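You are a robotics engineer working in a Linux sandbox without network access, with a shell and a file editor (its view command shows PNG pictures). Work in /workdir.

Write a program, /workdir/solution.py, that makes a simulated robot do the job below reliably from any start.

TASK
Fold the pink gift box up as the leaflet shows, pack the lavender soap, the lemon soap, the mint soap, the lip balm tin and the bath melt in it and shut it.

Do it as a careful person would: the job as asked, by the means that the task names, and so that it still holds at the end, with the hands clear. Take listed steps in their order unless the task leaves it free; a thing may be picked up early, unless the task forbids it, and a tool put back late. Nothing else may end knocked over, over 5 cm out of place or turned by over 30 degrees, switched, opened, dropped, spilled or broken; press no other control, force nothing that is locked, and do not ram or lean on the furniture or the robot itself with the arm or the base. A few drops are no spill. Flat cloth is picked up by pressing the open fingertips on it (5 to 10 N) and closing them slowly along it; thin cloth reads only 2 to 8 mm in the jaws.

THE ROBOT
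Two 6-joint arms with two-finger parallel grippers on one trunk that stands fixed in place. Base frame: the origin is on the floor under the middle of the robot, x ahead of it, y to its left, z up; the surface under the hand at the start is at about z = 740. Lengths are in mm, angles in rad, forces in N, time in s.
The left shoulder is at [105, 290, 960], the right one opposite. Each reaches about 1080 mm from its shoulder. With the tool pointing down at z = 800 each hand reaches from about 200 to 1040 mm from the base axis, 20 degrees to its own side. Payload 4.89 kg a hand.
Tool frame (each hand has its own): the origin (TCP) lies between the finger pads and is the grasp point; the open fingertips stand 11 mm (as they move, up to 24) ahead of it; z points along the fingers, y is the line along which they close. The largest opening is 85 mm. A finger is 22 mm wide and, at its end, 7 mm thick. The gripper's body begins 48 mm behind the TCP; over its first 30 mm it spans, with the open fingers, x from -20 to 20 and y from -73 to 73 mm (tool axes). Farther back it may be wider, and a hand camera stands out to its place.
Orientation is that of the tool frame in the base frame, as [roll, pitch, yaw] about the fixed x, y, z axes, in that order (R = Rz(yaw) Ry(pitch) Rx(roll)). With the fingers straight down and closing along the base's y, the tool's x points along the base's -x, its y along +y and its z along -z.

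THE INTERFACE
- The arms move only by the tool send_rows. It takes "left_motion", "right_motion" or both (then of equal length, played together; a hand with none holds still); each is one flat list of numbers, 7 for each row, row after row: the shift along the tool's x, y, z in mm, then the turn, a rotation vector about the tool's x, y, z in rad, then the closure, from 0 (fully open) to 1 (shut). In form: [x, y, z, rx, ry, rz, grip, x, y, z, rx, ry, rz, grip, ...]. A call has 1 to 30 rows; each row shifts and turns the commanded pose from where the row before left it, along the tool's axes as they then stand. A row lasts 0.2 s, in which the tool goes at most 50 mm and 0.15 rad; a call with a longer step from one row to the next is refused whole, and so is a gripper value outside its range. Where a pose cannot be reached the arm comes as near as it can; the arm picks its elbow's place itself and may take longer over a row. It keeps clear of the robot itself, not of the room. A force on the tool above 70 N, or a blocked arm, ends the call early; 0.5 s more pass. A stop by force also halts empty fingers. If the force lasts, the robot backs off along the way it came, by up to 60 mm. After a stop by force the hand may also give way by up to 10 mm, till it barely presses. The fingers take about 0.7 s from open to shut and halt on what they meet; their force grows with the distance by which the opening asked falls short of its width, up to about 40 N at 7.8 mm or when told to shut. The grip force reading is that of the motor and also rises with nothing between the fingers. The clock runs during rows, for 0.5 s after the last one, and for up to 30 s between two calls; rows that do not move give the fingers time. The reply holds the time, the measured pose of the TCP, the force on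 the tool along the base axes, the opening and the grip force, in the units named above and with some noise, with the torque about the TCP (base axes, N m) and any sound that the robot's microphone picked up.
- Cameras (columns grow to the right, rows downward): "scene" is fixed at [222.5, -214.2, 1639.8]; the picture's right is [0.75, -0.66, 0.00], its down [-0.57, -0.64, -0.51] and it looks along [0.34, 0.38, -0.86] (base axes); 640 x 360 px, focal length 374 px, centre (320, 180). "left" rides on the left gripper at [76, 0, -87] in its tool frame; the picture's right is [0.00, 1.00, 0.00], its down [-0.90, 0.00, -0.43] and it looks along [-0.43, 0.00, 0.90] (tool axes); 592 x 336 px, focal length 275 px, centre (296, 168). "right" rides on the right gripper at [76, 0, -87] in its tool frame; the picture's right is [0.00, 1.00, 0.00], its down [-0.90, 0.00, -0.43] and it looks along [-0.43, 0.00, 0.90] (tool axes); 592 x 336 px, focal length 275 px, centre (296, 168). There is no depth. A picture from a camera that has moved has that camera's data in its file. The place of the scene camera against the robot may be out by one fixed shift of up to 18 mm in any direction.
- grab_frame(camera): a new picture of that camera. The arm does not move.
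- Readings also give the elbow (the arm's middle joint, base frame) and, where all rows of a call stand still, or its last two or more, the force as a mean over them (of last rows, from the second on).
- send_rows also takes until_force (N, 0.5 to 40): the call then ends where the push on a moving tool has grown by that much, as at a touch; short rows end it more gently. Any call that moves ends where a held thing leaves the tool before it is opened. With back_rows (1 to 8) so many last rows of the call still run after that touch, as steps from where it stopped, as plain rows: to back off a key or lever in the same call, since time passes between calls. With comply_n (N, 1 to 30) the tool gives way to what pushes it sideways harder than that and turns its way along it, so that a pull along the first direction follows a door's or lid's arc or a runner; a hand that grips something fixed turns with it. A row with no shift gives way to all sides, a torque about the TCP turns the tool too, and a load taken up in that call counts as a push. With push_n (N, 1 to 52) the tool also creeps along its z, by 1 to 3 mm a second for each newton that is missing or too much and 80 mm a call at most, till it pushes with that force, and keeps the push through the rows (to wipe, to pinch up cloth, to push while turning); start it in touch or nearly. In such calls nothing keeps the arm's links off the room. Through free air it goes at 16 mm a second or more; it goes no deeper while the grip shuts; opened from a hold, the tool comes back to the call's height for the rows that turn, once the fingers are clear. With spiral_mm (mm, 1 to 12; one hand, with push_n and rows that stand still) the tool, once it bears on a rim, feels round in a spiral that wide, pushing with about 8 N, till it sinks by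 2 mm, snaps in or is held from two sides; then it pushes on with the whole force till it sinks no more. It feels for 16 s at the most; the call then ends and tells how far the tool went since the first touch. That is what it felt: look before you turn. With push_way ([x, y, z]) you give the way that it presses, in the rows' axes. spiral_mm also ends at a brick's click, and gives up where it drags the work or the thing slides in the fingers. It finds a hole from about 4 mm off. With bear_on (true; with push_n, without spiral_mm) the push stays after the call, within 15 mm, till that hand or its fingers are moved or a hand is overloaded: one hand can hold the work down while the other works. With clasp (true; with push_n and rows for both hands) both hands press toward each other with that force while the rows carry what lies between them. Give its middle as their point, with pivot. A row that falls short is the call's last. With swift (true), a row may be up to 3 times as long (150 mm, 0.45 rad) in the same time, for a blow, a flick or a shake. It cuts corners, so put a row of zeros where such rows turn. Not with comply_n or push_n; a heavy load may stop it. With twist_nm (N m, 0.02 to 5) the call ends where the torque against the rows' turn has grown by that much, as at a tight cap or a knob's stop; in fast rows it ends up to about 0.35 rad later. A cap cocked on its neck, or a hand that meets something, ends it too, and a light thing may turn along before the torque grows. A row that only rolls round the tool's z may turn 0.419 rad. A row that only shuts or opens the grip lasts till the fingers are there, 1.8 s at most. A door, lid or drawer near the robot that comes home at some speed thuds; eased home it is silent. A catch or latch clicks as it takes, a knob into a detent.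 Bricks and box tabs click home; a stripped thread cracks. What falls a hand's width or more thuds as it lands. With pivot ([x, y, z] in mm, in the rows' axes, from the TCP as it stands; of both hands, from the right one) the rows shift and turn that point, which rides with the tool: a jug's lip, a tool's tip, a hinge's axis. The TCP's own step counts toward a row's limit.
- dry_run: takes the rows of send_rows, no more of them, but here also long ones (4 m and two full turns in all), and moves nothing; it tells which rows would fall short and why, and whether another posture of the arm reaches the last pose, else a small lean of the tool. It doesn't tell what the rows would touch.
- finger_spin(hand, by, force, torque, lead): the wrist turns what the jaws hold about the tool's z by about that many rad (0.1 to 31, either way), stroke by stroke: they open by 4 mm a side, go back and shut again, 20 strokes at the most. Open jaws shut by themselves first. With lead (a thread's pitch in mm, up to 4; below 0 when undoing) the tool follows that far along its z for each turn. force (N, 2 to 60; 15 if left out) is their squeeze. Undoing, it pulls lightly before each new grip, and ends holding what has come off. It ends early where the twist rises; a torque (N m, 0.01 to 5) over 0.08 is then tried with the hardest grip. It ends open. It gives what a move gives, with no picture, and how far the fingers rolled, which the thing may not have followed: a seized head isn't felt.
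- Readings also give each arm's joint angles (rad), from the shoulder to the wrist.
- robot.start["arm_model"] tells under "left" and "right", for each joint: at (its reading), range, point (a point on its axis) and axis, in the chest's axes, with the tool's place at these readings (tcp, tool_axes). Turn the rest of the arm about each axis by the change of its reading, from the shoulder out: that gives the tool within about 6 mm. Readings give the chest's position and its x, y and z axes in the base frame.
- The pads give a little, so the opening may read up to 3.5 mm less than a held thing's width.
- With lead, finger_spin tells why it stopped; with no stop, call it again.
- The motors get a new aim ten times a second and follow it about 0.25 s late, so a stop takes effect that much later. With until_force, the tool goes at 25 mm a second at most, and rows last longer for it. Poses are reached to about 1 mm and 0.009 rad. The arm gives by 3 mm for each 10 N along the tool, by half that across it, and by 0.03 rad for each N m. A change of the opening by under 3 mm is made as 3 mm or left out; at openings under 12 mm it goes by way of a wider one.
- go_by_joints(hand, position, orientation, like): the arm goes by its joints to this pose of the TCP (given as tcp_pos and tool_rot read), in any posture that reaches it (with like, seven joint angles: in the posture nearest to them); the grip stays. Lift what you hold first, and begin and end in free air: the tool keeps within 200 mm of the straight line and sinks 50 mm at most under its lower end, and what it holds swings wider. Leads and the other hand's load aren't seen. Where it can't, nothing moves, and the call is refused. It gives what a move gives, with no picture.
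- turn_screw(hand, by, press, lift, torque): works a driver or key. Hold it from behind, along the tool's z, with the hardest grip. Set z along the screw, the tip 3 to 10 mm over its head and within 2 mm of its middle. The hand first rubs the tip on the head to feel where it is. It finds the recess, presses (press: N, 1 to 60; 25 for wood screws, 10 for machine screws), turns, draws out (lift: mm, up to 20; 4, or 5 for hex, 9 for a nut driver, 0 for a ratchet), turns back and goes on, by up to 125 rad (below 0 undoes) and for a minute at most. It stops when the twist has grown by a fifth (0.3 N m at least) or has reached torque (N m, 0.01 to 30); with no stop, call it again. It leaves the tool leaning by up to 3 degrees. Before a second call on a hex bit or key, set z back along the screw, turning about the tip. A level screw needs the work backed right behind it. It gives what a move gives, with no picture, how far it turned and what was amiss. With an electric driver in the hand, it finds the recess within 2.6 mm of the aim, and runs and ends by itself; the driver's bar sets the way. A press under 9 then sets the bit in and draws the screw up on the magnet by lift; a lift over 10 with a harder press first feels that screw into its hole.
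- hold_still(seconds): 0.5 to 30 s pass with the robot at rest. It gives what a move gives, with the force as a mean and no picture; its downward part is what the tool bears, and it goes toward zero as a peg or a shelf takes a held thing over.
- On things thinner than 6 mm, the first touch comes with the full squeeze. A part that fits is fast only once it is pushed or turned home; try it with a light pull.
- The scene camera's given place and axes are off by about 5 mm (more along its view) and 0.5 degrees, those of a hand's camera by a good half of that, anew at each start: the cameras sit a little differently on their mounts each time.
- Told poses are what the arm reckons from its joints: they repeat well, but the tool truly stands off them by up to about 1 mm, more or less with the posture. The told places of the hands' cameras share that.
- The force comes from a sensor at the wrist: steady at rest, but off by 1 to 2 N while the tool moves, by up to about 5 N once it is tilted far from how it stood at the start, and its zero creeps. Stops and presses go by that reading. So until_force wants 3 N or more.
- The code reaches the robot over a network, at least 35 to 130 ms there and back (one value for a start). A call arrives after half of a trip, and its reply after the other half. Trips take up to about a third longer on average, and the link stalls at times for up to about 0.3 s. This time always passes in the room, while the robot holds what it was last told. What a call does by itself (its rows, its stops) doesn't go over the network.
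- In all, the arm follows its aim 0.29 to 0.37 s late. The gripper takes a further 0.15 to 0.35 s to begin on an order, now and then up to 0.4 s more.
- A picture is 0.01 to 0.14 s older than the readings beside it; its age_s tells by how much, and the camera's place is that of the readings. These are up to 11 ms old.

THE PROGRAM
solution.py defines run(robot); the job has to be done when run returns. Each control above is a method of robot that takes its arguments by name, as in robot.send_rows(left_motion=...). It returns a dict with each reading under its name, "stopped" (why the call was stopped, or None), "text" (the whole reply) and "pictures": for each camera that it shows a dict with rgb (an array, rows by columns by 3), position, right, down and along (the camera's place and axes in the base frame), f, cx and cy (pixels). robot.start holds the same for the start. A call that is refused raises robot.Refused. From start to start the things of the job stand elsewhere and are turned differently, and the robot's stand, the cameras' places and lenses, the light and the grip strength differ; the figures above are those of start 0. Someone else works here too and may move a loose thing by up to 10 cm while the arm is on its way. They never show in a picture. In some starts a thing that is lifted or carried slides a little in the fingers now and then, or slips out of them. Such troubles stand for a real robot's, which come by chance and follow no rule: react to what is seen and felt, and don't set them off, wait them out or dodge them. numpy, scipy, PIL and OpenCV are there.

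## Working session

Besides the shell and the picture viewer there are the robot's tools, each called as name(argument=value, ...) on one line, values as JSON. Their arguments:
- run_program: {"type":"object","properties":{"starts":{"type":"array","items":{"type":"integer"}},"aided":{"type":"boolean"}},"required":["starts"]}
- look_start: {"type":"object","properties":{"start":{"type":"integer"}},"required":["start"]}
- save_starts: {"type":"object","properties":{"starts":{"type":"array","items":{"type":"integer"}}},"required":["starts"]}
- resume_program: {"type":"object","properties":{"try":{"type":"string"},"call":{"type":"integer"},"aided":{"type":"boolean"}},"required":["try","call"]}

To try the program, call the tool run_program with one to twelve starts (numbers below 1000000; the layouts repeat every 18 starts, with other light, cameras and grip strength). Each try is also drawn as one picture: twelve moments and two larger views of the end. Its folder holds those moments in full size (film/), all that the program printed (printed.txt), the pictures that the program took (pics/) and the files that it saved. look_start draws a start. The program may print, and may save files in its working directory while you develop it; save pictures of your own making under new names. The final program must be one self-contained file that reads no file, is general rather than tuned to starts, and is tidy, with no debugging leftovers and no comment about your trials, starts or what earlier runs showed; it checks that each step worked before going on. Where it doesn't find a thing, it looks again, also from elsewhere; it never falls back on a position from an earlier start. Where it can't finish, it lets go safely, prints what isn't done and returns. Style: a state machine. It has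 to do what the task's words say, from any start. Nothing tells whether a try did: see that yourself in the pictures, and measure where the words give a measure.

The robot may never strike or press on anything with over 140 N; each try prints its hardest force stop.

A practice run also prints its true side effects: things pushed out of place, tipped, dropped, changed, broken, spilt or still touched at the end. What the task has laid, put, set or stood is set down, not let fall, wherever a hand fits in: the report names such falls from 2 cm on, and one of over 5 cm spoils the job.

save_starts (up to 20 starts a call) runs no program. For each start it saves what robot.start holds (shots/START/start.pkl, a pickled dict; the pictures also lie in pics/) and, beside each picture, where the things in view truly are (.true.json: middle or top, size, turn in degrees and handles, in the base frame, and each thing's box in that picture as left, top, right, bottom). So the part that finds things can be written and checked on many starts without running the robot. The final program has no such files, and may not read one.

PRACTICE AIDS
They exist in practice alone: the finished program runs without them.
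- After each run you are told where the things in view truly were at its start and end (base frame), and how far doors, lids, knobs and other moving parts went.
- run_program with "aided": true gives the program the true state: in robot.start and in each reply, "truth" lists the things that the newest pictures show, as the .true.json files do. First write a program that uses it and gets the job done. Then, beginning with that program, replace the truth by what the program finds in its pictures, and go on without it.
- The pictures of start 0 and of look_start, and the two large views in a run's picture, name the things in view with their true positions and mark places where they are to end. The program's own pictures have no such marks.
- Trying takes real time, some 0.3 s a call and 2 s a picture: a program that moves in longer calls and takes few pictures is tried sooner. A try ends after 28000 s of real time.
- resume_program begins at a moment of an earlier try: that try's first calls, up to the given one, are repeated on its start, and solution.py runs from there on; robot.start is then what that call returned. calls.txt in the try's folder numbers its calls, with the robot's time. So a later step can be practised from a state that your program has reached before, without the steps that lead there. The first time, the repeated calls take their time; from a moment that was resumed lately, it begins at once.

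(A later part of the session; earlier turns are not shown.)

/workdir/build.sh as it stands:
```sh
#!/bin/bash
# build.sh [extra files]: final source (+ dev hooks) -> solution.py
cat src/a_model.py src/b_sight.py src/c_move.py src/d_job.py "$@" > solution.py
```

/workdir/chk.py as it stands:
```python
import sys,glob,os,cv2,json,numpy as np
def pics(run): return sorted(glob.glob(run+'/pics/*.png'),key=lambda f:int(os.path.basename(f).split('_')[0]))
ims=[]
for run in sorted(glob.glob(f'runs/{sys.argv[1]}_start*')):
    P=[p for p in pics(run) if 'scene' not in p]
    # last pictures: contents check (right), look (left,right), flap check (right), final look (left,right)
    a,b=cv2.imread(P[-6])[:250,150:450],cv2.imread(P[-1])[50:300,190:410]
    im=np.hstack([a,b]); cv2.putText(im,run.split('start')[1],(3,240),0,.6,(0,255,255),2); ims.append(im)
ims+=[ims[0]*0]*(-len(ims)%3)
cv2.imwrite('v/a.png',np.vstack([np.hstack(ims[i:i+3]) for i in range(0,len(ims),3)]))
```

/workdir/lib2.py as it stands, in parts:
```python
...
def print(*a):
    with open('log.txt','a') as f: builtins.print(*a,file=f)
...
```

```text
truly, at the start (base frame, mm): pink gift box middle [447.0, 172.0, 741.0], turned -64.0 degrees; lavender soap middle [523.0, -93.0, 753.0], turned 144.0 degrees; pink gift box inside top [448.0, 172.0, 743.0], turned -64.0 degrees; lemon soap middle [457.0, -45.0, 753.0], turned 144.0 degrees; mint soap middle [486.0, -145.0, 753.0], turned 144.0 degrees; lip balm tin middle [417.0, -98.0, 753.0], turned 144.0 degrees; bath melt middle [416.0, -173.0, 753.0], turned 144.0 degrees; pink gift box back wall middle [537.0, 216.0, 741.0], turned to -0.0 degrees (shut 90.0, open 0.0); pink gift box lid middle [623.0, 258.0, 741.0], turned to 0.0 degrees (shut 90.0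, open 0.0); yellow towel middle [624.0, -424.0, 765.0], its own corners [[664.0, -365.0, 747.0], [724.0, -497.0, 757.0], [620.0, -467.0, 813.0], [540.0, -365.0, 747.0]], 30% lying open; pink gift box right back ear middle [587.0, 112.0, 741.0], turned to 0.0 degrees (shut 90.0, open 0.0); pink gift box left back ear middle [486.0, 319.0, 741.0], turned to 0.0 degrees (shut 90.0, open 0.0); pink gift box right lid wing middle [672.0, 165.0, 741.0], turned to 0.0 degrees (shut 90.0, open 0.0); small towel tub middle [650.0, -425.0, 762.0], turned -90.0 degrees; pink gift box left lid wing middle [579.0, 354.0, 741.0], turned to 0.0 degrees (shut 90.0, open 0.0); pink gift box right side middle [497.0, 68.0, 741.0], turned to 0.0 degrees (shut 90.0, open 0.0)
truly, at the end (base frame, mm): pink gift box right lid wing middle [500.0, 124.0, 772.0], turned to 97.7 degrees (shut 90.0, open 0.0); pink gift box left lid wing middle [441.0, 283.0, 772.0], turned to 98.0 degrees (shut 90.0, open 0.0); pink gift box right side middle [499.0, 116.0, 766.0], turned to 89.1 degrees (shut 90.0, open 0.0); pink gift box left side middle [435.0, 288.0, 766.0], turned to 90.1 degrees (shut 90.0, open 0.0); pink gift box lid middle [473.0, 205.0, 790.0], turned to 91.2 degrees (shut 90.0, open 0.0); pink gift box wall top middle [398.0, 177.0, 790.0], turned to 85.7 degrees (shut 90.0, open 0.0); pink gift box back wall middle [540.0, 229.0, 766.0], turned to 88.1 degrees (shut 90.0, open 0.0); pink gift box lid flap middle [406.0, 179.0, 771.0], turned to 88.4 degrees (shut 90.0, open 0.0); pink gift box inner wall middle [402.0, 178.0, 766.0], turned to 93.4 degrees (shut 90.0, open 0.0); pink gift box front wall middle [395.0, 176.0, 766.0], turned to 89.4 degrees (shut 90.0, open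 0.0); white treat tray middle [451.0, -123.0, 747.0], turned 143.0 degrees; gift box leaflet middle [923.0, 174.0, 873.0], turned -88.0 degrees
truly, parts that move: pink gift box back wall turns from 90 (shut) to 0 (open) degrees: -0 at the start, -0.5 to 90.5 on the way, 88.1 at the end; pink gift box lid turns from 90 (shut) to 0 (open) degrees: 0 at the start, 0 to 91.2 on the way, 91.2 at the end; pink gift box right back ear turns from 90 (shut) to 0 (open) degrees: 0 at the start, -76 to 162.3 on the way, 89.4 at the end; pink gift box left back ear turns from 90 (shut) to 0 (open) degrees: 0 at the start, -75.1 to 162.4 on the way, 89.5 at the end; pink gift box right lid wing turns from 90 (shut) to 0 (open) degrees: 0 at the start, 0 to 172 on the way, 97.7 at the end; pink gift box left lid wing turns from 90 (shut) to 0 (open) degrees: 0 at the start, 0 to 172 on the way, 98 at the end; pink gift box right side turns from 90 (shut) to 0 (open) degrees: 0 at the start, 0 to 160.1 on the way, 89.1 at the end; pink gift box left side turns from 90 (shut) to 0 (open) degrees: 0 at the start, 0 to 159.8 on the way, 90.1 at the end
The box is folded, packed and shut.

start 2012: the program ran to its end; ended at 671 s after 330 calls; force stops 0; side effects: none; picture: runs/044_start2012/film.png
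truly, at the start (base frame, mm): pink gift box middle [480.0, 222.0, 741.0], turned -107.0 degrees; lavender soap middle [339.0, -41.0, 753.0], turned -75.0 degrees; pink gift box inside top [482.0, 222.0, 743.0], turned -107.0 degrees; lemon soap middle [361.0, -120.0, 753.0], turned -75.0 degrees; mint soap middle [401.0, -24.0, 753.0], turned -75.0 degrees; lip balm tin middle [425.0, -103.0, 753.0], turned -75.0 degrees; bath melt middle [473.0, -45.0, 753.0], turned -75.0 degrees; white treat tray middle [412.0, -62.0, 747.0], turned -75.0 degrees; pink gift box left back ear middle [611.0, 302.0, 741.0], turned to 0.0 degrees (shut 90.0, open 0.0); pink gift box left side middle [515.0, 333.0, 741.0], turned to 0.0 degrees (shut 90.0, open 0.0); pink gift box left lid wing middle [702.0, 263.0, 741.0], turned to 0.0 degrees (shut 90.0, open 0.0); pink gift box back wall middle [577.0, 192.0, 741.0], turned to -0.0 degrees (shut 90.0, open 0.0); pink gift box right back ear middle [541.0, 82.0, 741.0], turned to 0.0 degrees (shut 90.0, open 0.0); pink gift box right lid wing middle [639.0, 62.0, 741.0], turned to 0.0 degrees (shut 90.0, open 0.0); pink gift box lid middle [668.0, 163.0, 741.0], turned to 0.0 degrees (shut 90.0, open 0.0); pink gift box left front ear middle [417.0, 363.0, 741.0], turned to -0.0 degrees (shut 90.0, open 0.0)
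truly, at the end (base frame, mm): pink gift box left lid wing middle [411.0, 280.0, 770.0], turned to 97.9 degrees (shut 90.0, open 0.0); pink gift box right lid wing middle [470.0, 122.0, 770.0], turned to 97.4 degrees (shut 90.0, open 0.0); pink gift box left side middle [406.0, 286.0, 766.0], turned to 90.5 degrees (shut 90.0, open 0.0); pink gift box right side middle [470.0, 114.0, 766.0], turned to 89.2 degrees (shut 90.0, open 0.0); pink gift box lid middle [443.0, 202.0, 789.0], turned to 92.0 degrees (shut 90.0, open 0.0); pink gift box wall top middle [369.0, 175.0, 790.0], turned to 86.3 degrees (shut 90.0, open 0.0); pink gift box back wall middle [510.0, 227.0, 766.0], turned to 88.8 degrees (shut 90.0, open 0.0); pink gift box lid flap middle [376.0, 177.0, 768.0], turned to 88.0 degrees (shut 90.0, open 0.0); pink gift box inner wall middle [372.0, 176.0, 766.0], turned to 92.8 degrees (shut 90.0, open 0.0); pink gift box front wall middle [366.0, 174.0, 766.0], turned to 89.4 degrees (shut 90.0, open 0.0); white treat tray middle [412.0, -62.0, 747.0], turned -75.0 degrees
truly, parts that move: pink gift box left back ear turns from 90 (shut) to 0 (open) degrees: 0 at the start, -75.1 to 161 on the way, 89.5 at the end; pink gift box left side turns from 90 (shut) to 0 (open) degrees: 0 at the start, 0 to 159.8 on the way, 90.5 at the end; pink gift box left lid wing turns from 90 (shut) to 0 (open) degrees: 0 at the start, 0 to 172 on the way, 97.9 at the end; pink gift box back wall turns from 90 (shut) to 0 (open) degrees: -0 at the start, -0.2 to 90.5 on the way, 88.8 at the end; pink gift box right back ear turns from 90 (shut) to 0 (open) degrees: 0 at the start, -72.8 to 161.4 on the way, 89.5 at the end; pink gift box right lid wing turns from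 90 (shut) to 0 (open) degrees: 0 at the start, 0 to 172 on the way, 97.4 at the end; pink gift box lid turns from 90 (shut) to 0 (open) degrees: 0 at the start, 0 to 92 on the way, 92 at the end; pink gift box left front ear turns from 90 (shut) to 0 (open) degrees: -0 at the start, -75.2 to 161.3 on the way, 89.6 at the end
Setback while packing the things: the lemon soap is not in the fingers.
Setback while packing the things: the lemon soap lay too close to something and had to be moved first.
The box is folded, packed and shut.

start 2013: the program ran to its end; ended at 585 s after 280 calls; force stops 0; side effects: none; picture: runs/044_start2013/film.png
truly, at the start (base frame, mm): pink gift box middle [559.0, 80.0, 741.0], turned -77.0 degrees; lavender soap middle [518.0, -158.0, 753.0], turned -86.0 degrees; pink gift box inside top [561.0, 81.0, 743.0], turned -77.0 degrees; lemon soap middle [523.0, -239.0, 753.0], turned -86.0 degrees; mint soap middle [582.0, -154.0, 753.0], turned -86.0 degrees; lip balm tin middle [589.0, -236.0, 753.0], turned -86.0 degrees; bath melt middle [648.0, -189.0, 753.0], turned -86.0 degrees; pink gift box left side middle [534.0, 193.0, 741.0], turned to 0.0 degrees (shut 90.0, open 0.0); pink gift box front wall middle [461.0, 58.0, 741.0], turned to -0.0 degrees (shut 90.0, open 0.0); pink gift box back wall middle [658.0, 102.0, 741.0], turned to -0.0 degrees (shut 90.0, open 0.0); yellow towel middle [674.0, -474.0, 765.0], its own corners [[714.0, -415.0, 747.0], [774.0, -547.0, 757.0], [670.0, -517.0, 813.0], [590.0, -415.0, 747.0]], 30% lying open; pink gift box left front ear middle [434.0, 171.0, 741.0], turned to -0.0 degrees (shut 90.0, open 0.0); pink gift box wall top middle [434.0, 52.0,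 741.0], turned to -0.0 degrees (shut 90.0, open 0.0); pink gift box left back ear middle [632.0, 215.0, 741.0], turned to 0.0 degrees (shut 90.0, open 0.0); white treat tray middle [584.0, -193.0, 747.0], turned -86.0 degrees; pink gift box right side middle [585.0, -33.0, 741.0], turned to 0.0 degrees (shut 90.0, open 0.0)
truly, at the end (base frame, mm): pink gift box left lid wing middle [473.0, 193.0, 772.0], turned to 98.0 degrees (shut 90.0, open 0.0); pink gift box right lid wing middle [534.0, 35.0, 772.0], turned to 97.9 degrees (shut 90.0, open 0.0); pink gift box left side middle [467.0, 198.0, 766.0], turned to 90.2 degrees (shut 90.0, open 0.0); pink gift box right side middle [533.0, 27.0, 766.0], turned to 89.1 degrees (shut 90.0, open 0.0); pink gift box lid middle [506.0, 115.0, 790.0], turned to 91.4 degrees (shut 90.0, open 0.0); pink gift box wall top middle [431.0, 86.0, 790.0], turned to 86.4 degrees (shut 90.0, open 0.0); pink gift box back wall middle [572.0, 141.0, 766.0], turned to 88.2 degrees (shut 90.0, open 0.0); pink gift box lid flap middle [439.0, 89.0, 771.0], turned to 88.4 degrees (shut 90.0, open 0.0); pink gift box inner wall middle [435.0, 88.0, 766.0], turned to 92.8 degrees (shut 90.0, open 0.0); pink gift box front wall middle [428.0, 85.0, 766.0], turned to 89.4 degrees (shut 90.0, open 0.0); white treat tray middle [585.0, -193.0, 747.0], turned -86.0 degrees
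truly, parts that move: pink gift box left side turns from 90 (shut) to 0 (open) degrees: 0 at the start, 0 to 159.9 on the way, 90.2 at the end; pink gift box front wall turns from 90 (shut) to 0 (open) degrees: -0 at the start, -0 to 90.5 on the way, 89.4 at the end; pink gift box back wall turns from 90 (shut) to 0 (open) degrees: -0 at the start, -1.4 to 90.5 on the way, 88.2 at the end; pink gift box left front ear turns from 90 (shut) to 0 (open) degrees: -0 at the start, -75.6 to 164.2 on the way, 89.6 at the end; pink gift box wall top turns from 90 (shut) to 0 (open) degrees: -0 at the start, -0 to 86.6 on the way, 86.4 at the end; pink gift box left back ear turns from 90 (shut) to 0 (open) degrees: 0 at the start, -75.5 to 163.3 on the way, 89.5 at the end; pink gift box right side turns from 90 (shut) to 0 (open) degrees: 0 at the start, 0 to 160 on the way, 89.1 at the end; pink gift box right front ear turns from 90 (shut) to 0 (open) degrees: -0 at the start, -75.6 to 162.3 on the way, 89.6 at the end
The box is folded, packed and shut.
```

```bash
cd /workdir && python3 chk.py 044; sed -n '/def pry/,/def ears/p' src/d_job.py; sed -n 20,60p runs/044_start2002/calls.txt | cut -c1-200
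```

```text
    def pry(self, hand, crease, way, depth, push, point=TOE, top=50, ramp=0):
        """Lift a flat panel: a fingertip pushes its edge toward the crease and takes it up by friction.

        The push builds up over the first `ramp` degrees.  Returns the crease as it was felt.
        """
        out = heading(way)
        self.way(hand, point).to(crease + (depth + 8) * out + 4 * UP).wait(0.4).go()
        if self.force(hand)[2] < 4:
            self.arms.accept_pose(hand)  # takes out the arm's own error of height
        self.way(hand, point).to(crease + (depth + 7) * out - 0.8 * UP).go()
        height, load = self.where(hand, point)[2], self.force(hand)[2]
        require(height < 1.5 or load < 4, 'the finger came down on something')
        grazing = (min((load - 2) / STIFFNESS[2], 1.4) - 0.8 if load > 2 else -0.8 - max(0, height)) * UP
        for beyond in (3, 6):
            self.way(hand, point).to(crease + (depth - beyond) * out + grazing, step=2).wait().go()
            if self.force(hand) @ out > 5.5:
                break
        else:
            raise Setback("the panel's edge was not felt")
        edge = self.where(hand, point)
        crease = crease + out * ((edge - crease) @ out - depth) + (edge[2] - 0.3) * UP

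        def arc(angle, inward):
            return crease + (depth - inward) * (cos(angle) * out + sin(angle) * UP)

        full = push / 3
        lifting = [arc(angle, 3 + (full - 3) * angle / ramp if angle < ramp else full)
                   for angle in (0, *range(0, 20, 2), *range(20, top + 1, 4))]
        self.way(hand, point).through(lifting).go()
        easing = [arc(share * top, inward) for share, inward in ((0.8, full), (0.6, full), (0.45, 0), (0.4, -8))]
        self.way(hand, point).through(easing).to(crease + (depth + 8) * out + 6 * UP).go()
        return crease + 1.8 * UP

    def fold(self, hand, name, angle_now, along=0):
        """Get a finger under a panel and bend it well past where it is to stay."""
        fold = FOLDS[name]
        out, crease = heading(fold.way), vec(fold.crease[0], fold.crease[1] + along, 0)
        point, spin = (HEEL, fold.way + 180) if name == 'flap' else (TOE, fold.way)
        beside = crease + (fold.depth + 9) * out
        self.way(hand, point).to(beside + 80 * UP, spin, UPRIGHT, 0).go()
        if angle_now < LIFTED:
            crease = self.pry(hand, crease, fold.way, fold.depth, fold.push, point)
        else:
            crease = crease + CARD / 2 * UP
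            self.way(hand, point).to(beside + 6 * UP).go()

        def arc(angle, radius):
            return crease + radius * (cos(angle) * out + sin(angle) * UP)

        def on_panel(angle):
            return arc(angle, fold.depth - 12) + CARD / 2 * (sin(angle) * out - cos(angle) * UP)

        path = self.way(hand, point).through(arc(angle, fold.depth - 4) - 10 * UP for angle in (18, 26, 34, 44, 56))
        path.through(map(on_panel, np.linspace(75, fold.angle, 9))).wait(fold.seconds + ROW_TIME).go()
        path = self.way(hand, point).through(map(on_panel, np.linspace(fold.angle, 60, 6)[1:]))
        path.to(crease + 25 * out + 75 * UP).go()

    def raise_side(self, hand, along=0):
        name = f'{hand} side'
        angle = self.shape[name]
        if angle < FOLDS[name].rest:
            self.expect(SIDE_SHAPES[hand])
            self.way(hand).to((SIGN[hand] * 170, along, 150), FOLDS[name].way, UPRIGHT, 0).go()
            self.hold(OTHER[hand], -SIGN[hand] * 25, along, FOLDS[name].way + 180)
            self.fold(hand, name, angle, along)
            self.look()
        require(self.shape[name] >= FOLDS[name].rest, f'the {name} does not stand')

    def fold_ear(self, hand, end):
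        """Sweep an ear round its upright crease until it almost lies on the side wall."""
        s, t = SIGN[hand], SIGN[end]

        def behind(angle, gap=0):
            way, face = vec(-s * sin(angle), t * cos(angle), 0), vec(s * cos(angle), t * sin(angle), 0)
            return (vec(s * HALF_WIDTH, t * EAR_CREASE, 9) + 42 * way
                    + (CARD / 2 + gap + 11 * abs(face[0]) + 12 * abs(face[1])) * face)

        self.way(hand).to(behind(-52, 4) + 61 * UP, 90 - 90 * s, UPRIGHT, 0).go()
        require(not self.way(hand).to(behind(-52, 4)).go(until_force=20), 'the finger came down on the card')
        self.way(hand).through(map(behind, np.linspace(-30, 165, 12))).wait(0.6).go()
        self.way(hand).through(map(behind, (135, 105, 68))).up_to(65).go()

    def pinch_side(self, hand, v, lean=UPRIGHT):
        grip = vec(SIGN[hand] * HALF_WIDTH, v, 26)
        self.way(hand).to(grip + 65 * UP, 270, lean, 30).to(grip + 35 * UP).go()
        require(not self.way(hand).to(grip).go(until_force=15), 'the fingers came down on the side wall')
        self.way(hand).grip(0).wait().go()
        return grip

    def slide_to(self, site):
        """If the box lacks room or reach for the next stage, take it by a side wall and slide it."""
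        hand, pose = self.first_hand, vec(*(self.shape[key] for key in Sight.POSE))
        ground_plan = np.vstack([along_edges(corners) for corners, _, is_face in fold_up(self.shape) if is_face])
        steps = choose_slide(self.arms, self.room, site, pose, ground_plan)
        if steps:
            self.park(OTHER[hand])
            grip = self.pinch_side(hand, 0)
            path = self.way(hand, frame=TABLE)
            for x, y, yaw in steps:
                path.to(Frame(x, y, yaw).outward(grip), 270 + yaw)
            self.shape.update(zip(Sight.POSE, steps[-1]))
            path.wait().go(carrying=True)
            self.way(hand).grip(30).up_to(90).go()
            self.look()
            require(np.linalg.norm(self.sight.frame().origin[:2] - steps[-1][:2]) < 20, 'the box did not come along')

    # The states that fold the box.

    def survey(self):
        first_views = [self.arms.view(hand) for hand in HANDS]
        views = self.search_for_box()
        seen_at = self.sight.frame().origin
        views += self.look()
        require(np.linalg.norm(self.sight.frame().origin - seen_at) < 15, 'the blank has been moved')
        require(self.sight.calibrate(views), 'the pictures of the blank do not agree')
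        self.room = self.sight.room(first_views + views)
        return State.FIRST_SIDE

    def first_side(self):
        hand, along = choose_first_side(self.arms, self.room, self.sight.frame())
        begun = [side for side in HANDS if self.shape[f'{side} side'] > LIFTED]
        self.first_hand = begun[0] if begun else hand
        self.raise_side(self.first_hand, along if self.first_hand == hand else 0)
        return State.SECOND_SIDE

    def second_side(self):
        self.slide_to(SIDES_SITE)
        self.raise_side(OTHER[self.first_hand])
        return State.EARS

    def ears(self):
20 42.0 s send_rows
21 45.7 s send_rows
22 45.8 s grab_frame
23 45.9 s grab_frame
24 50.6 s send_rows
25 54.2 s send_rows
26 56.3 s send_rows
27 58.6 s send_rows
28 60.4 s send_rows
29 62.9 s send_rows
30 68.1 s send_rows
31 68.2 s grab_frame
32 68.3 s grab_frame
33 70.8 s send_rows
34 74.0 s send_rows
35 74.9 s send_rows
36 76.0 s send_rows
37 77.5 s send_rows
38 79.3 s send_rows
39 81.5 s send_rows
40 82.6 s send_rows
41 86.4 s send_rows
42 90.4 s send_rows
43 90.5 s grab_frame
44 90.6 s grab_frame
45 93.2 s send_rows
46 96.3 s send_rows
47 97.2 s send_rows
48 98.3 s send_rows
49 99.9 s send_rows
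50 101.7 s send_rows
51 103.8 s send_rows
52 108.3 s send_rows
53 110.0 s send_rows
54 116.8 s send_rows
55 118.5 s send_rows
56 120.4 s send_rows
57 123.9 s send_rows
58 124.0 s grab_frame
59 124.1 s grab_frame
60 127.7 s send_rows
```

View /workdir/v/a.png

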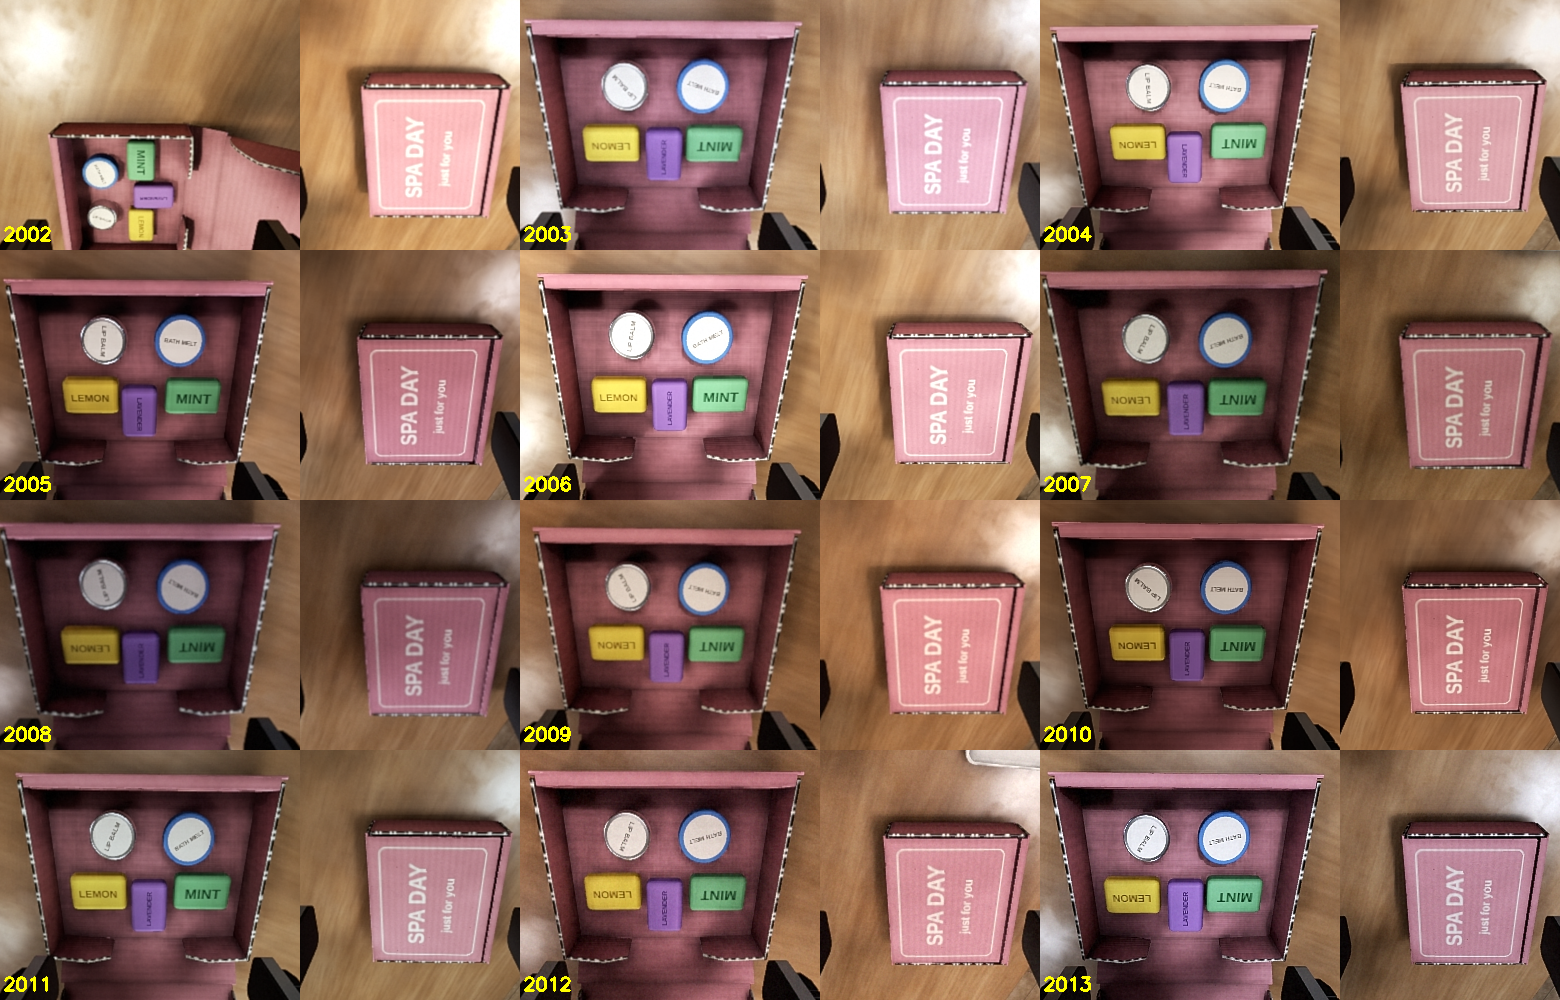

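```bash
cd /workdir && grep -n "" runs/043_start1012/log.txt | sed -n 8,22p | cut -c1-260; cat > solution.py <<'E'
def run(robot):
    r = robot.start
    for k in ('left_tcp_pos', 'left_ft_force', 'right_tcp_pos', 'right_ft_force', 'left_tool_rot', 'right_tool_rot', 'stopped'):
        print(k, r.get(k))
E
```

```text
8:== FIRST_SIDE after #8
9:#9 13s raise_side l (-168.9 -0.1 150.6) F(1 1 -1) w0/32
10:#10 16s hold r (16.5 0.3 7.9) F(4 -10 33) w0/29
11:#11 17s hold r (16.5 0.3 8.0) F(0 -3 40) w0/30
12:#12 18s fold l (-159.1 -0.4 80.8) F(1 0 -0) w0/32
13:#13 20s pry l (-158.2 -0.4 4.6) F(0 0 0) w0/32
14:#14 22s pry l (-156.8 0.3 -0.2) F(-0 0 4) w0/32
15:#15 24s pry l (-150.1 0.2 0.0) F(-10 -0 2) w0/30
16:#16 29s pry l (-138.2 -0.3 32.4) F(-24 -3 16) w0/30 ls=42 y=211
17:#17 32s pry l (-161.0 -1.0 5.2) F(0 0 -0) w0/32 ls=18
18:#18 38s fold l (-69.8 0.7 14.0) F(-4 -3 16) w0/30 ls=160 lfe=-76 lbe=-76 x=447
19:#19 40s fold l (-69.8 0.7 13.9) F(-4 -3 16) w0/30
20:#20 42s fold l (-130.1 -0.1 76.0) F(0 0 -1) w0/32 ls=92 lfe=-41 lbe=-41
21:#21 46s views_from l (-113.0 31.4 219.1) F(0 -0 -1) w85/0 r (107.8 30.0 220.4) F(-0 -1 -0) w85/0
22:  TRACK #23 ok=1 a=0.92 cpu 0.4 err (0.7 -0.2 -0.1) 
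```

resume_program(try="044_start2002", call=39)

```text
start 2002: the program ran to its end; ended at 81 s after 0 calls; force stops 0; side effects: gift box is still touched; gift box right side is still touched; picture: runs/045_start2002/film.png
truly, at the start (base frame, mm): pink gift box middle [446.0, 214.0, 741.0], turned -78.0 degrees; lavender soap middle [334.0, -142.0, 753.0], turned -69.0 degrees; pink gift box inside top [448.0, 215.0, 743.0], turned -78.0 degrees; lemon soap middle [363.0, -219.0, 753.0], turned -69.0 degrees; mint soap middle [394.0, -120.0, 753.0], turned -69.0 degrees; lip balm tin middle [425.0, -197.0, 753.0], turned -69.0 degrees; bath melt middle [468.0, -134.0, 753.0], turned -69.0 degrees; pink gift box right lid wing middle [663.0, 154.0, 741.0], turned to 0.0 degrees (shut 90.0, open 0.0); pink gift box lid middle [638.0, 256.0, 741.0], turned to 0.0 degrees (shut 90.0, open 0.0); pink gift box right back ear middle [569.0, 123.0, 741.0], turned to 0.0 degrees (shut 90.0, open 0.0); pink gift box back wall middle [545.0, 236.0, 741.0], turned to -0.0 degrees (shut 90.0, open 0.0); pink gift box lid flap middle [727.0, 275.0, 741.0], turned to 0.0 degrees (shut 90.0, open 0.0); yellow towel middle [624.0, -524.0, 765.0], its own corners [[664.0, -465.0, 747.0], [724.0, -597.0, 757.0], [620.0, -567.0, 813.0], [540.0, -465.0, 747.0]], 30% lying open; pink gift box left lid wing middle [619.0, 360.0, 741.0], turned to 0.0 degrees (shut 90.0, open 0.0); small towel tub middle [650.0, -525.0, 762.0], turned -90.0 degrees; pink gift box right side middle [471.0, 101.0, 741.0], turned to 0.0 degrees (shut 90.0, open 0.0)
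truly, at the end (base frame, mm): pink gift box middle [470.0, 175.0, 741.0], turned -70.0 degrees; lavender soap middle [334.0, -142.0, 753.0], turned -69.0 degrees; lemon soap middle [363.0, -219.0, 753.0], turned -69.0 degrees; mint soap middle [394.0, -120.0, 753.0], turned -69.0 degrees; lip balm tin middle [425.0, -197.0, 753.0], turned -69.0 degrees; bath melt middle [468.0, -134.0, 753.0], turned -69.0 degrees; pink gift box right side middle [509.0, 66.0, 741.0], turned to 0.0 degrees (shut 90.0, open 0.0); pink gift box left side middle [439.0, 261.0, 766.0], turned to 90.1 degrees (shut 90.0, open 0.0); pink gift box front wall middle [375.0, 141.0, 742.0], turned to 0.0 degrees (shut 90.0, open 0.0); pink gift box right back ear middle [603.0, 100.0, 742.0], turned to 0.0 degrees (shut 90.0, open 0.0); pink gift box back wall middle [565.0, 209.0, 741.0], turned to 0.0 degrees (shut 90.0, open 0.0); pink gift box right front ear middle [412.0, 32.0, 742.0], turned to 0.0 degrees (shut 90.0, open 0.0); pink gift box left back ear middle [521.0, 310.0, 765.0], turned to -41.6 degrees (shut 90.0, open 0.0); pink gift box left front ear middle [343.0, 248.0, 766.0], turned to -41.6 degrees (shut 90.0, open 0.0); pink gift box wall top middle [349.0, 132.0, 742.0], turned to 0.0 degrees (shut 90.0, open 0.0); pink gift box inner wall middle [324.0, 123.0, 742.0], turned to -0.0 degrees (shut 90.0, open 0.0)
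truly, parts that move: pink gift box right lid wing turns from 90 (shut) to 0 (open) degrees: 0 at the start, 0 to 0 on the way, 0 at the end; pink gift box lid turns from 90 (shut) to 0 (open) degrees: 0 at the start, 0 to 0 on the way, -0 at the end; pink gift box right back ear turns from 90 (shut) to 0 (open) degrees: 0 at the start, 0 to 0 on the way, 0 at the end; pink gift box back wall turns from 90 (shut) to 0 (open) degrees: -0 at the start, -0 to -0 on the way, 0 at the end; pink gift box lid flap turns from 90 (shut) to 0 (open) degrees: 0 at the start, 0 to 0 on the way, 0 at the end; pink gift box left lid wing turns from 90 (shut) to 0 (open) degrees: 0 at the start, 0 to 0 on the way, 0 at the end; pink gift box right side turns from 90 (shut) to 0 (open) degrees: 0 at the start, 0 to 0 on the way, 0 at the end; pink gift box left back ear turns from 90 (shut) to 0 (open) degrees: 0 at the start, -76.8 to 0 on the way, -41.6 at the end
left_tcp_pos [459.9, 200.2, 768.6]
left_ft_force [-3.0, -3.0, 44.3]
right_tcp_pos [520.7, 34.6, 763.8]
right_ft_force [0.0, -6.7, 2.9]
left_tool_rot [3.131, 0.541, 1.906]
right_tool_rot [-3.141, -0.004, -1.225]
stopped None
```

resume_program(try="044_start2002", call=40)

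```text
start 2002: the program ran to its end; ended at 83 s after 0 calls; force stops 1, the hardest at 70 N; side effects: gift box is still touched; picture: runs/046_start2002/film.png
truly, at the start (base frame, mm): pink gift box middle [446.0, 214.0, 741.0], turned -78.0 degrees; lavender soap middle [334.0, -142.0, 753.0], turned -69.0 degrees; pink gift box inside top [448.0, 215.0, 743.0], turned -78.0 degrees; lemon soap middle [363.0, -219.0, 753.0], turned -69.0 degrees; mint soap middle [394.0, -120.0, 753.0], turned -69.0 degrees; lip balm tin middle [425.0, -197.0, 753.0], turned -69.0 degrees; bath melt middle [468.0, -134.0, 753.0], turned -69.0 degrees; pink gift box right lid wing middle [663.0, 154.0, 741.0], turned to 0.0 degrees (shut 90.0, open 0.0); pink gift box lid middle [638.0, 256.0, 741.0], turned to 0.0 degrees (shut 90.0, open 0.0); pink gift box right back ear middle [569.0, 123.0, 741.0], turned to 0.0 degrees (shut 90.0, open 0.0); pink gift box back wall middle [545.0, 236.0, 741.0], turned to -0.0 degrees (shut 90.0, open 0.0); pink gift box lid flap middle [727.0, 275.0, 741.0], turned to 0.0 degrees (shut 90.0, open 0.0); yellow towel middle [624.0, -524.0, 765.0], its own corners [[664.0, -465.0, 747.0], [724.0, -597.0, 757.0], [620.0, -567.0, 813.0], [540.0, -465.0, 747.0]], 30% lying open; pink gift box left lid wing middle [619.0, 360.0, 741.0], turned to 0.0 degrees (shut 90.0, open 0.0); small towel tub middle [650.0, -525.0, 762.0], turned -90.0 degrees; pink gift box right side middle [471.0, 101.0, 741.0], turned to 0.0 degrees (shut 90.0, open 0.0)
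truly, at the end (base frame, mm): pink gift box middle [469.0, 178.0, 741.0], turned -70.0 degrees; lavender soap middle [334.0, -142.0, 753.0], turned -69.0 degrees; lemon soap middle [363.0, -219.0, 753.0], turned -69.0 degrees; mint soap middle [394.0, -120.0, 753.0], turned -69.0 degrees; lip balm tin middle [425.0, -197.0, 753.0], turned -69.0 degrees; bath melt middle [468.0, -134.0, 753.0], turned -69.0 degrees; pink gift box right side middle [509.0, 69.0, 742.0], turned to 0.0 degrees (shut 90.0, open 0.0); pink gift box left side middle [438.0, 264.0, 766.0], turned to 90.1 degrees (shut 90.0, open 0.0); pink gift box front wall middle [375.0, 143.0, 742.0], turned to 0.0 degrees (shut 90.0, open 0.0); pink gift box back wall middle [564.0, 212.0, 742.0], turned to 0.0 degrees (shut 90.0, open 0.0); pink gift box right back ear middle [603.0, 103.0, 742.0], turned to 0.0 degrees (shut 90.0, open 0.0); pink gift box right front ear middle [412.0, 34.0, 742.0], turned to 0.0 degrees (shut 90.0, open 0.0); pink gift box left back ear middle [520.0, 312.0, 765.0], turned to -41.6 degrees (shut 90.0, open 0.0); pink gift box left front ear middle [342.0, 249.0, 766.0], turned to -41.6 degrees (shut 90.0, open 0.0); pink gift box wall top middle [349.0, 134.0, 742.0], turned to 0.0 degrees (shut 90.0, open 0.0); pink gift box inner wall middle [323.0, 125.0, 742.0], turned to -0.0 degrees (shut 90.0, open 0.0)
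truly, parts that move: pink gift box right lid wing turns from 90 (shut) to 0 (open) degrees: 0 at the start, 0 to 0 on the way, 0 at the end; pink gift box lid turns from 90 (shut) to 0 (open) degrees: 0 at the start, 0 to 0 on the way, 0 at the end; pink gift box right back ear turns from 90 (shut) to 0 (open) degrees: 0 at the start, 0 to 0 on the way, 0 at the end; pink gift box back wall turns from 90 (shut) to 0 (open) degrees: -0 at the start, -0 to -0 on the way, 0 at the end; pink gift box lid flap turns from 90 (shut) to 0 (open) degrees: 0 at the start, 0 to 0 on the way, 0 at the end; pink gift box left lid wing turns from 90 (shut) to 0 (open) degrees: 0 at the start, 0 to 0 on the way, 0 at the end; pink gift box right side turns from 90 (shut) to 0 (open) degrees: 0 at the start, 0 to 0 on the way, 0 at the end; pink gift box left side turns from 90 (shut) to 0 (open) degrees: 90.1 at the start, 90.1 to 90.1 on the way, 90.1 at the end
left_tcp_pos [459.7, 202.0, 769.3]
left_ft_force [-2.3, 0.8, 6.7]
right_tcp_pos [520.3, 37.1, 763.9]
right_ft_force [0.3, 0.0, 1.8]
left_tool_rot [3.133, 0.532, 1.91]
right_tool_rot [-3.14, -0.016, -1.225]
stopped stopped in row 3 (left hand): the force on the tool passed its limit at 70 N (the readings are from after the stop); the commanded pose is now the measured one
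```

```bash
cd /workdir && cp final_044.py solution.py
```

```text
(no output)
```

```bash
cd /workdir && ./build.sh && cmp solution.py final_044.py && echo "final build in place"
```

```text
final build in place
```

run_program(starts=[1011,2014,2015,2016,2017,2018,2019,30020,30023,30026,30029,30032])

```text
start 1011: the program ran to its end; ended at 601 s after 290 calls; force stops 0; side effects: none; picture: runs/047_start1011/film.png
truly, at the start (base frame, mm): pink gift box middle [440.0, 227.0, 741.0], turned -44.0 degrees; lavender soap middle [401.0, -226.0, 753.0], turned -14.0 degrees; pink gift box inside top [441.0, 229.0, 743.0], turned -44.0 degrees; lemon soap middle [481.0, -245.0, 753.0], turned -14.0 degrees; mint soap middle [416.0, -163.0, 753.0], turned -14.0 degrees; lip balm tin middle [497.0, -181.0, 753.0], turned -14.0 degrees; bath melt middle [470.0, -111.0, 753.0], turned -14.0 degrees; pink gift box right side middle [524.0, 148.0, 741.0], turned to 0.0 degrees (shut 90.0, open 0.0); pink gift box right back ear middle [593.0, 220.0, 741.0], turned to 0.0 degrees (shut 90.0, open 0.0); pink gift box right front ear middle [453.0, 74.0, 741.0], turned to -0.0 degrees (shut 90.0, open 0.0); pink gift box back wall middle [510.0, 300.0, 741.0], turned to -0.0 degrees (shut 90.0, open 0.0); pink gift box front wall middle [371.0, 155.0, 741.0], turned to -0.0 degrees (shut 90.0, open 0.0); pink gift box wall top middle [352.0, 135.0, 741.0], turned to -0.0 degrees (shut 90.0, open 0.0); pink gift box right lid wing middle [654.0, 299.0, 741.0], turned to 0.0 degrees (shut 90.0, open 0.0); pink gift box inner wall middle [333.0, 115.0, 741.0], turned to 0.0 degrees (shut 90.0, open 0.0); pink gift box lid middle [576.0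, 370.0, 741.0], turned to 0.0 degrees (shut 90.0, open 0.0)
truly, at the end (base frame, mm): pink gift box right lid wing middle [514.0, 108.0, 772.0], turned to 97.8 degrees (shut 90.0, open 0.0); pink gift box left lid wing middle [404.0, 236.0, 772.0], turned to 97.8 degrees (shut 90.0, open 0.0); pink gift box right side middle [516.0, 100.0, 766.0], turned to 89.3 degrees (shut 90.0, open 0.0); pink gift box left side middle [396.0, 239.0, 766.0], turned to 89.4 degrees (shut 90.0, open 0.0); pink gift box lid middle [461.0, 174.0, 790.0], turned to 92.0 degrees (shut 90.0, open 0.0); pink gift box wall top middle [400.0, 121.0, 790.0], turned to 88.9 degrees (shut 90.0, open 0.0); pink gift box back wall middle [515.0, 220.0, 766.0], turned to 87.3 degrees (shut 90.0, open 0.0); pink gift box lid flap middle [407.0, 127.0, 771.0], turned to 87.5 degrees (shut 90.0, open 0.0); pink gift box inner wall middle [403.0, 124.0, 766.0], turned to 90.3 degrees (shut 90.0, open 0.0); pink gift box front wall middle [398.0, 119.0, 766.0], turned to 89.4 degrees (shut 90.0, open 0.0); gift box leaflet middle [880.0, 200.0, 873.0], turned -87.0 degrees; white treat tray middle [455.0, -173.0, 747.0], turned -14.0 degrees
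truly, parts that move: pink gift box right side turns from 90 (shut) to 0 (open) degrees: 0 at the start, 0 to 159.7 on the way, 89.3 at the end; pink gift box right back ear turns from 90 (shut) to 0 (open) degrees: 0 at the start, -74.7 to 160.5 on the way, 89.4 at the end; pink gift box right front ear turns from 90 (shut) to 0 (open) degrees: -0 at the start, -74.7 to 162.8 on the way, 89.6 at the end; pink gift box back wall turns from 90 (shut) to 0 (open) degrees: -0 at the start, -0.3 to 90.5 on the way, 87.3 at the end; pink gift box front wall turns from 90 (shut) to 0 (open) degrees: -0 at the start, -0 to 90.5 on the way, 89.4 at the end; pink gift box wall top turns from 90 (shut) to 0 (open) degrees: -0 at the start, -0 to 89.2 on the way, 88.9 at the end; pink gift box right lid wing turns from 90 (shut) to 0 (open) degrees: 0 at the start, 0 to 172 on the way, 97.8 at the end; pink gift box inner wall turns from 90 (shut) to 0 (open) degrees: 0 at the start, 0 to 129.1 on the way, 90.3 at the end
The box is folded, packed and shut.

start 2014: the program ran to its end; ended at 629 s after 311 calls; force stops 1, the hardest at 70 N; side effects: none; picture: runs/047_start2014/film.png
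truly, at the start (base frame, mm): pink gift box middle [451.0, 358.0, 741.0], turned -82.0 degrees; lavender soap middle [422.0, -78.0, 753.0], turned -16.0 degrees; pink gift box inside top [453.0, 358.0, 743.0], turned -82.0 degrees; lemon soap middle [501.0, -100.0, 753.0], turned -16.0 degrees; mint soap middle [440.0, -16.0, 753.0], turned -16.0 degrees; lip balm tin middle [520.0, -37.0, 753.0], turned -16.0 degrees; bath melt middle [496.0, 34.0, 753.0], turned -16.0 degrees; pink gift box back wall middle [551.0, 371.0, 741.0], turned to -0.0 degrees (shut 90.0, open 0.0); pink gift box left back ear middle [535.0, 485.0, 741.0], turned to 0.0 degrees (shut 90.0, open 0.0); pink gift box left side middle [436.0, 473.0, 741.0], turned to 0.0 degrees (shut 90.0, open 0.0); pink gift box lid middle [646.0, 384.0, 741.0], turned to 0.0 degrees (shut 90.0, open 0.0); pink gift box right back ear middle [565.0, 257.0, 741.0], turned to 0.0 degrees (shut 90.0, open 0.0); pink gift box right side middle [466.0, 243.0, 741.0], turned to 0.0 degrees (shut 90.0, open 0.0); pink gift box left lid wing middle [635.0, 488.0, 741.0], turned to 0.0 degrees (shut 90.0, open 0.0); pink gift box front wall middle [351.0, 345.0, 741.0], turned to -0.0 degrees (shut 90.0, open 0.0); pink gift box right lid wing middle [662.0, 280.0, 741.0], turned to 0.0 degrees (shut 90.0, open 0.0)
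truly, at the end (base frame, mm): pink gift box right lid wing middle [475.0, 153.0, 771.0], turned to 97.5 degrees (shut 90.0, open 0.0); pink gift box left lid wing middle [416.0, 311.0, 771.0], turned to 97.7 degrees (shut 90.0, open 0.0); pink gift box right side middle [473.0, 145.0, 766.0], turned to 89.3 degrees (shut 90.0, open 0.0); pink gift box left side middle [409.0, 316.0, 766.0], turned to 90.1 degrees (shut 90.0, open 0.0); pink gift box lid middle [448.0, 233.0, 789.0], turned to 92.9 degrees (shut 90.0, open 0.0); pink gift box wall top middle [372.0, 205.0, 790.0], turned to 87.5 degrees (shut 90.0, open 0.0); pink gift box back wall middle [514.0, 258.0, 766.0], turned to 87.4 degrees (shut 90.0, open 0.0); pink gift box lid flap middle [380.0, 208.0, 769.0], turned to 86.7 degrees (shut 90.0, open 0.0); pink gift box inner wall middle [376.0, 206.0, 766.0], turned to 91.7 degrees (shut 90.0, open 0.0); pink gift box front wall middle [369.0, 204.0, 766.0], turned to 89.4 degrees (shut 90.0, open 0.0); white treat tray middle [479.0, -23.0, 747.0], turned -16.0 degrees; gift box leaflet middle [915.0, 258.0, 873.0], turned -90.0 degrees
truly, parts that move: pink gift box back wall turns from 90 (shut) to 0 (open) degrees: -0 at the start, -0.1 to 90.5 on the way, 87.4 at the end; pink gift box left back ear turns from 90 (shut) to 0 (open) degrees: 0 at the start, -75.9 to 161.8 on the way, 89.4 at the end; pink gift box left side turns from 90 (shut) to 0 (open) degrees: 0 at the start, 0 to 160.1 on the way, 90.1 at the end; pink gift box lid turns from 90 (shut) to 0 (open) degrees: 0 at the start, 0 to 92.9 on the way, 92.9 at the end; pink gift box right back ear turns from 90 (shut) to 0 (open) degrees: 0 at the start, -74 to 162.2 on the way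, 89.4 at the end; pink gift box right side turns from 90 (shut) to 0 (open) degrees: 0 at the start, 0 to 159.5 on the way, 89.3 at the end; pink gift box left lid wing turns from 90 (shut) to 0 (open) degrees: 0 at the start, 0 to 172 on the way, 97.7 at the end; pink gift box front wall turns from 90 (shut) to 0 (open) degrees: -0 at the start, -0 to 90.6 on the way, 89.4 at the end
Setback while raising the second side: stopped in row 3 (left hand): the force on the tool passed its limit at 70 N (the readings are from after the stop).
Setback while folding the lid's wings and flap: an arm could not reach.
The box is folded, packed and shut.

start 2015: the program ran to its end; ended at 615 s after 297 calls; force stops 0; side effects: none; picture: runs/047_start2015/film.png
truly, at the start (base frame, mm): pink gift box middle [464.0, 258.0, 741.0], turned -29.0 degrees; lavender soap middle [519.0, -266.0, 753.0], turned 62.0 degrees; pink gift box inside top [465.0, 259.0, 743.0], turned -29.0 degrees; lemon soap middle [558.0, -193.0, 753.0], turned 62.0 degrees; mint soap middle [463.0, -236.0, 753.0], turned 62.0 degrees; lip balm tin middle [500.0, -162.0, 753.0], turned 62.0 degrees; bath melt middle [425.0, -171.0, 753.0], turned 62.0 degrees; yellow towel middle [574.0, -474.0, 765.0], its own corners [[614.0, -415.0, 747.0], [674.0, -547.0, 757.0], [570.0, -517.0, 813.0], [490.0, -415.0, 747.0]], 30% lying open; pink gift box right side middle [566.0, 202.0, 741.0], turned to 0.0 degrees (shut 90.0, open 0.0); pink gift box right front ear middle [516.0, 113.0, 741.0], turned to -0.0 degrees (shut 90.0, open 0.0); small towel tub middle [600.0, -475.0, 762.0], turned -90.0 degrees; pink gift box front wall middle [416.0, 170.0, 741.0], turned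 to -0.0 degrees (shut 90.0, open 0.0); pink gift box right back ear middle [614.0, 290.0, 741.0], turned to 0.0 degrees (shut 90.0, open 0.0); pink gift box wall top middle [402.0, 146.0, 741.0], turned to -0.0 degrees (shut 90.0, open 0.0); white treat tray middle [481.0, -200.0, 747.0], turned 62.0 degrees; pink gift box back wall middle [513.0, 346.0, 741.0], turned to -0.0 degrees (shut 90.0, open 0.0)
truly, at the end (base frame, mm): pink gift box left lid wing middle [412.0, 223.0, 770.0], turned to 98.0 degrees (shut 90.0, open 0.0); pink gift box right lid wing middle [523.0, 95.0, 770.0], turned to 97.7 degrees (shut 90.0, open 0.0); pink gift box left side middle [405.0, 226.0, 766.0], turned to 90.9 degrees (shut 90.0, open 0.0); pink gift box right side middle [525.0, 87.0, 766.0], turned to 89.3 degrees (shut 90.0, open 0.0); pink gift box lid middle [470.0, 161.0, 788.0], turned to 92.1 degrees (shut 90.0, open 0.0); pink gift box wall top middle [410.0, 109.0, 790.0], turned to 87.4 degrees (shut 90.0, open 0.0); pink gift box back wall middle [523.0, 207.0, 766.0], turned to 88.9 degrees (shut 90.0, open 0.0); pink gift box lid flap middle [415.0, 114.0, 767.0], turned to 87.9 degrees (shut 90.0, open 0.0); pink gift box inner wall middle [412.0, 111.0, 766.0], turned to 91.7 degrees (shut 90.0, open 0.0); pink gift box front wall middle [407.0, 106.0, 766.0], turned to 89.4 degrees (shut 90.0, open 0.0); gift box leaflet middle [878.0, 166.0, 873.0], turned -93.0 degrees; white treat tray middle [481.0, -201.0, 747.0], turned 62.0 degrees
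truly, parts that move: pink gift box right side turns from 90 (shut) to 0 (open) degrees: 0 at the start, 0 to 159.4 on the way, 89.3 at the end; pink gift box right front ear turns from 90 (shut) to 0 (open) degrees: -0 at the start, -73.7 to 163.7 on the way, 89.6 at the end; pink gift box front wall turns from 90 (shut) to 0 (open) degrees: -0 at the start, -0 to 90.6 on the way, 89.4 at the end; pink gift box right back ear turns from 90 (shut) to 0 (open) degrees: 0 at the start, -73.6 to 162.3 on the way, 89.5 at the end; pink gift box wall top turns from 90 (shut) to 0 (open) degrees: -0 at the start, -0 to 87.7 on the way, 87.4 at the end; pink gift box back wall turns from 90 (shut) to 0 (open) degrees: -0 at the start, -0.3 to 90.5 on the way, 88.9 at the end; pink gift box lid turns from 90 (shut) to 0 (open) degrees: 0 at the start, 0 to 92.1 on the way, 92.1 at the end; pink gift box right lid wing turns from 90 (shut) to 0 (open) degrees: 0 at the start, 0 to 172 on the way, 97.7 at the end
Setback while packing the things: the mint soap is not in the fingers.
The box is folded, packed and shut.

start 2016: the program ran to its end; ended at 622 s after 295 calls; force stops 0; side effects: none; picture: runs/047_start2016/film.png
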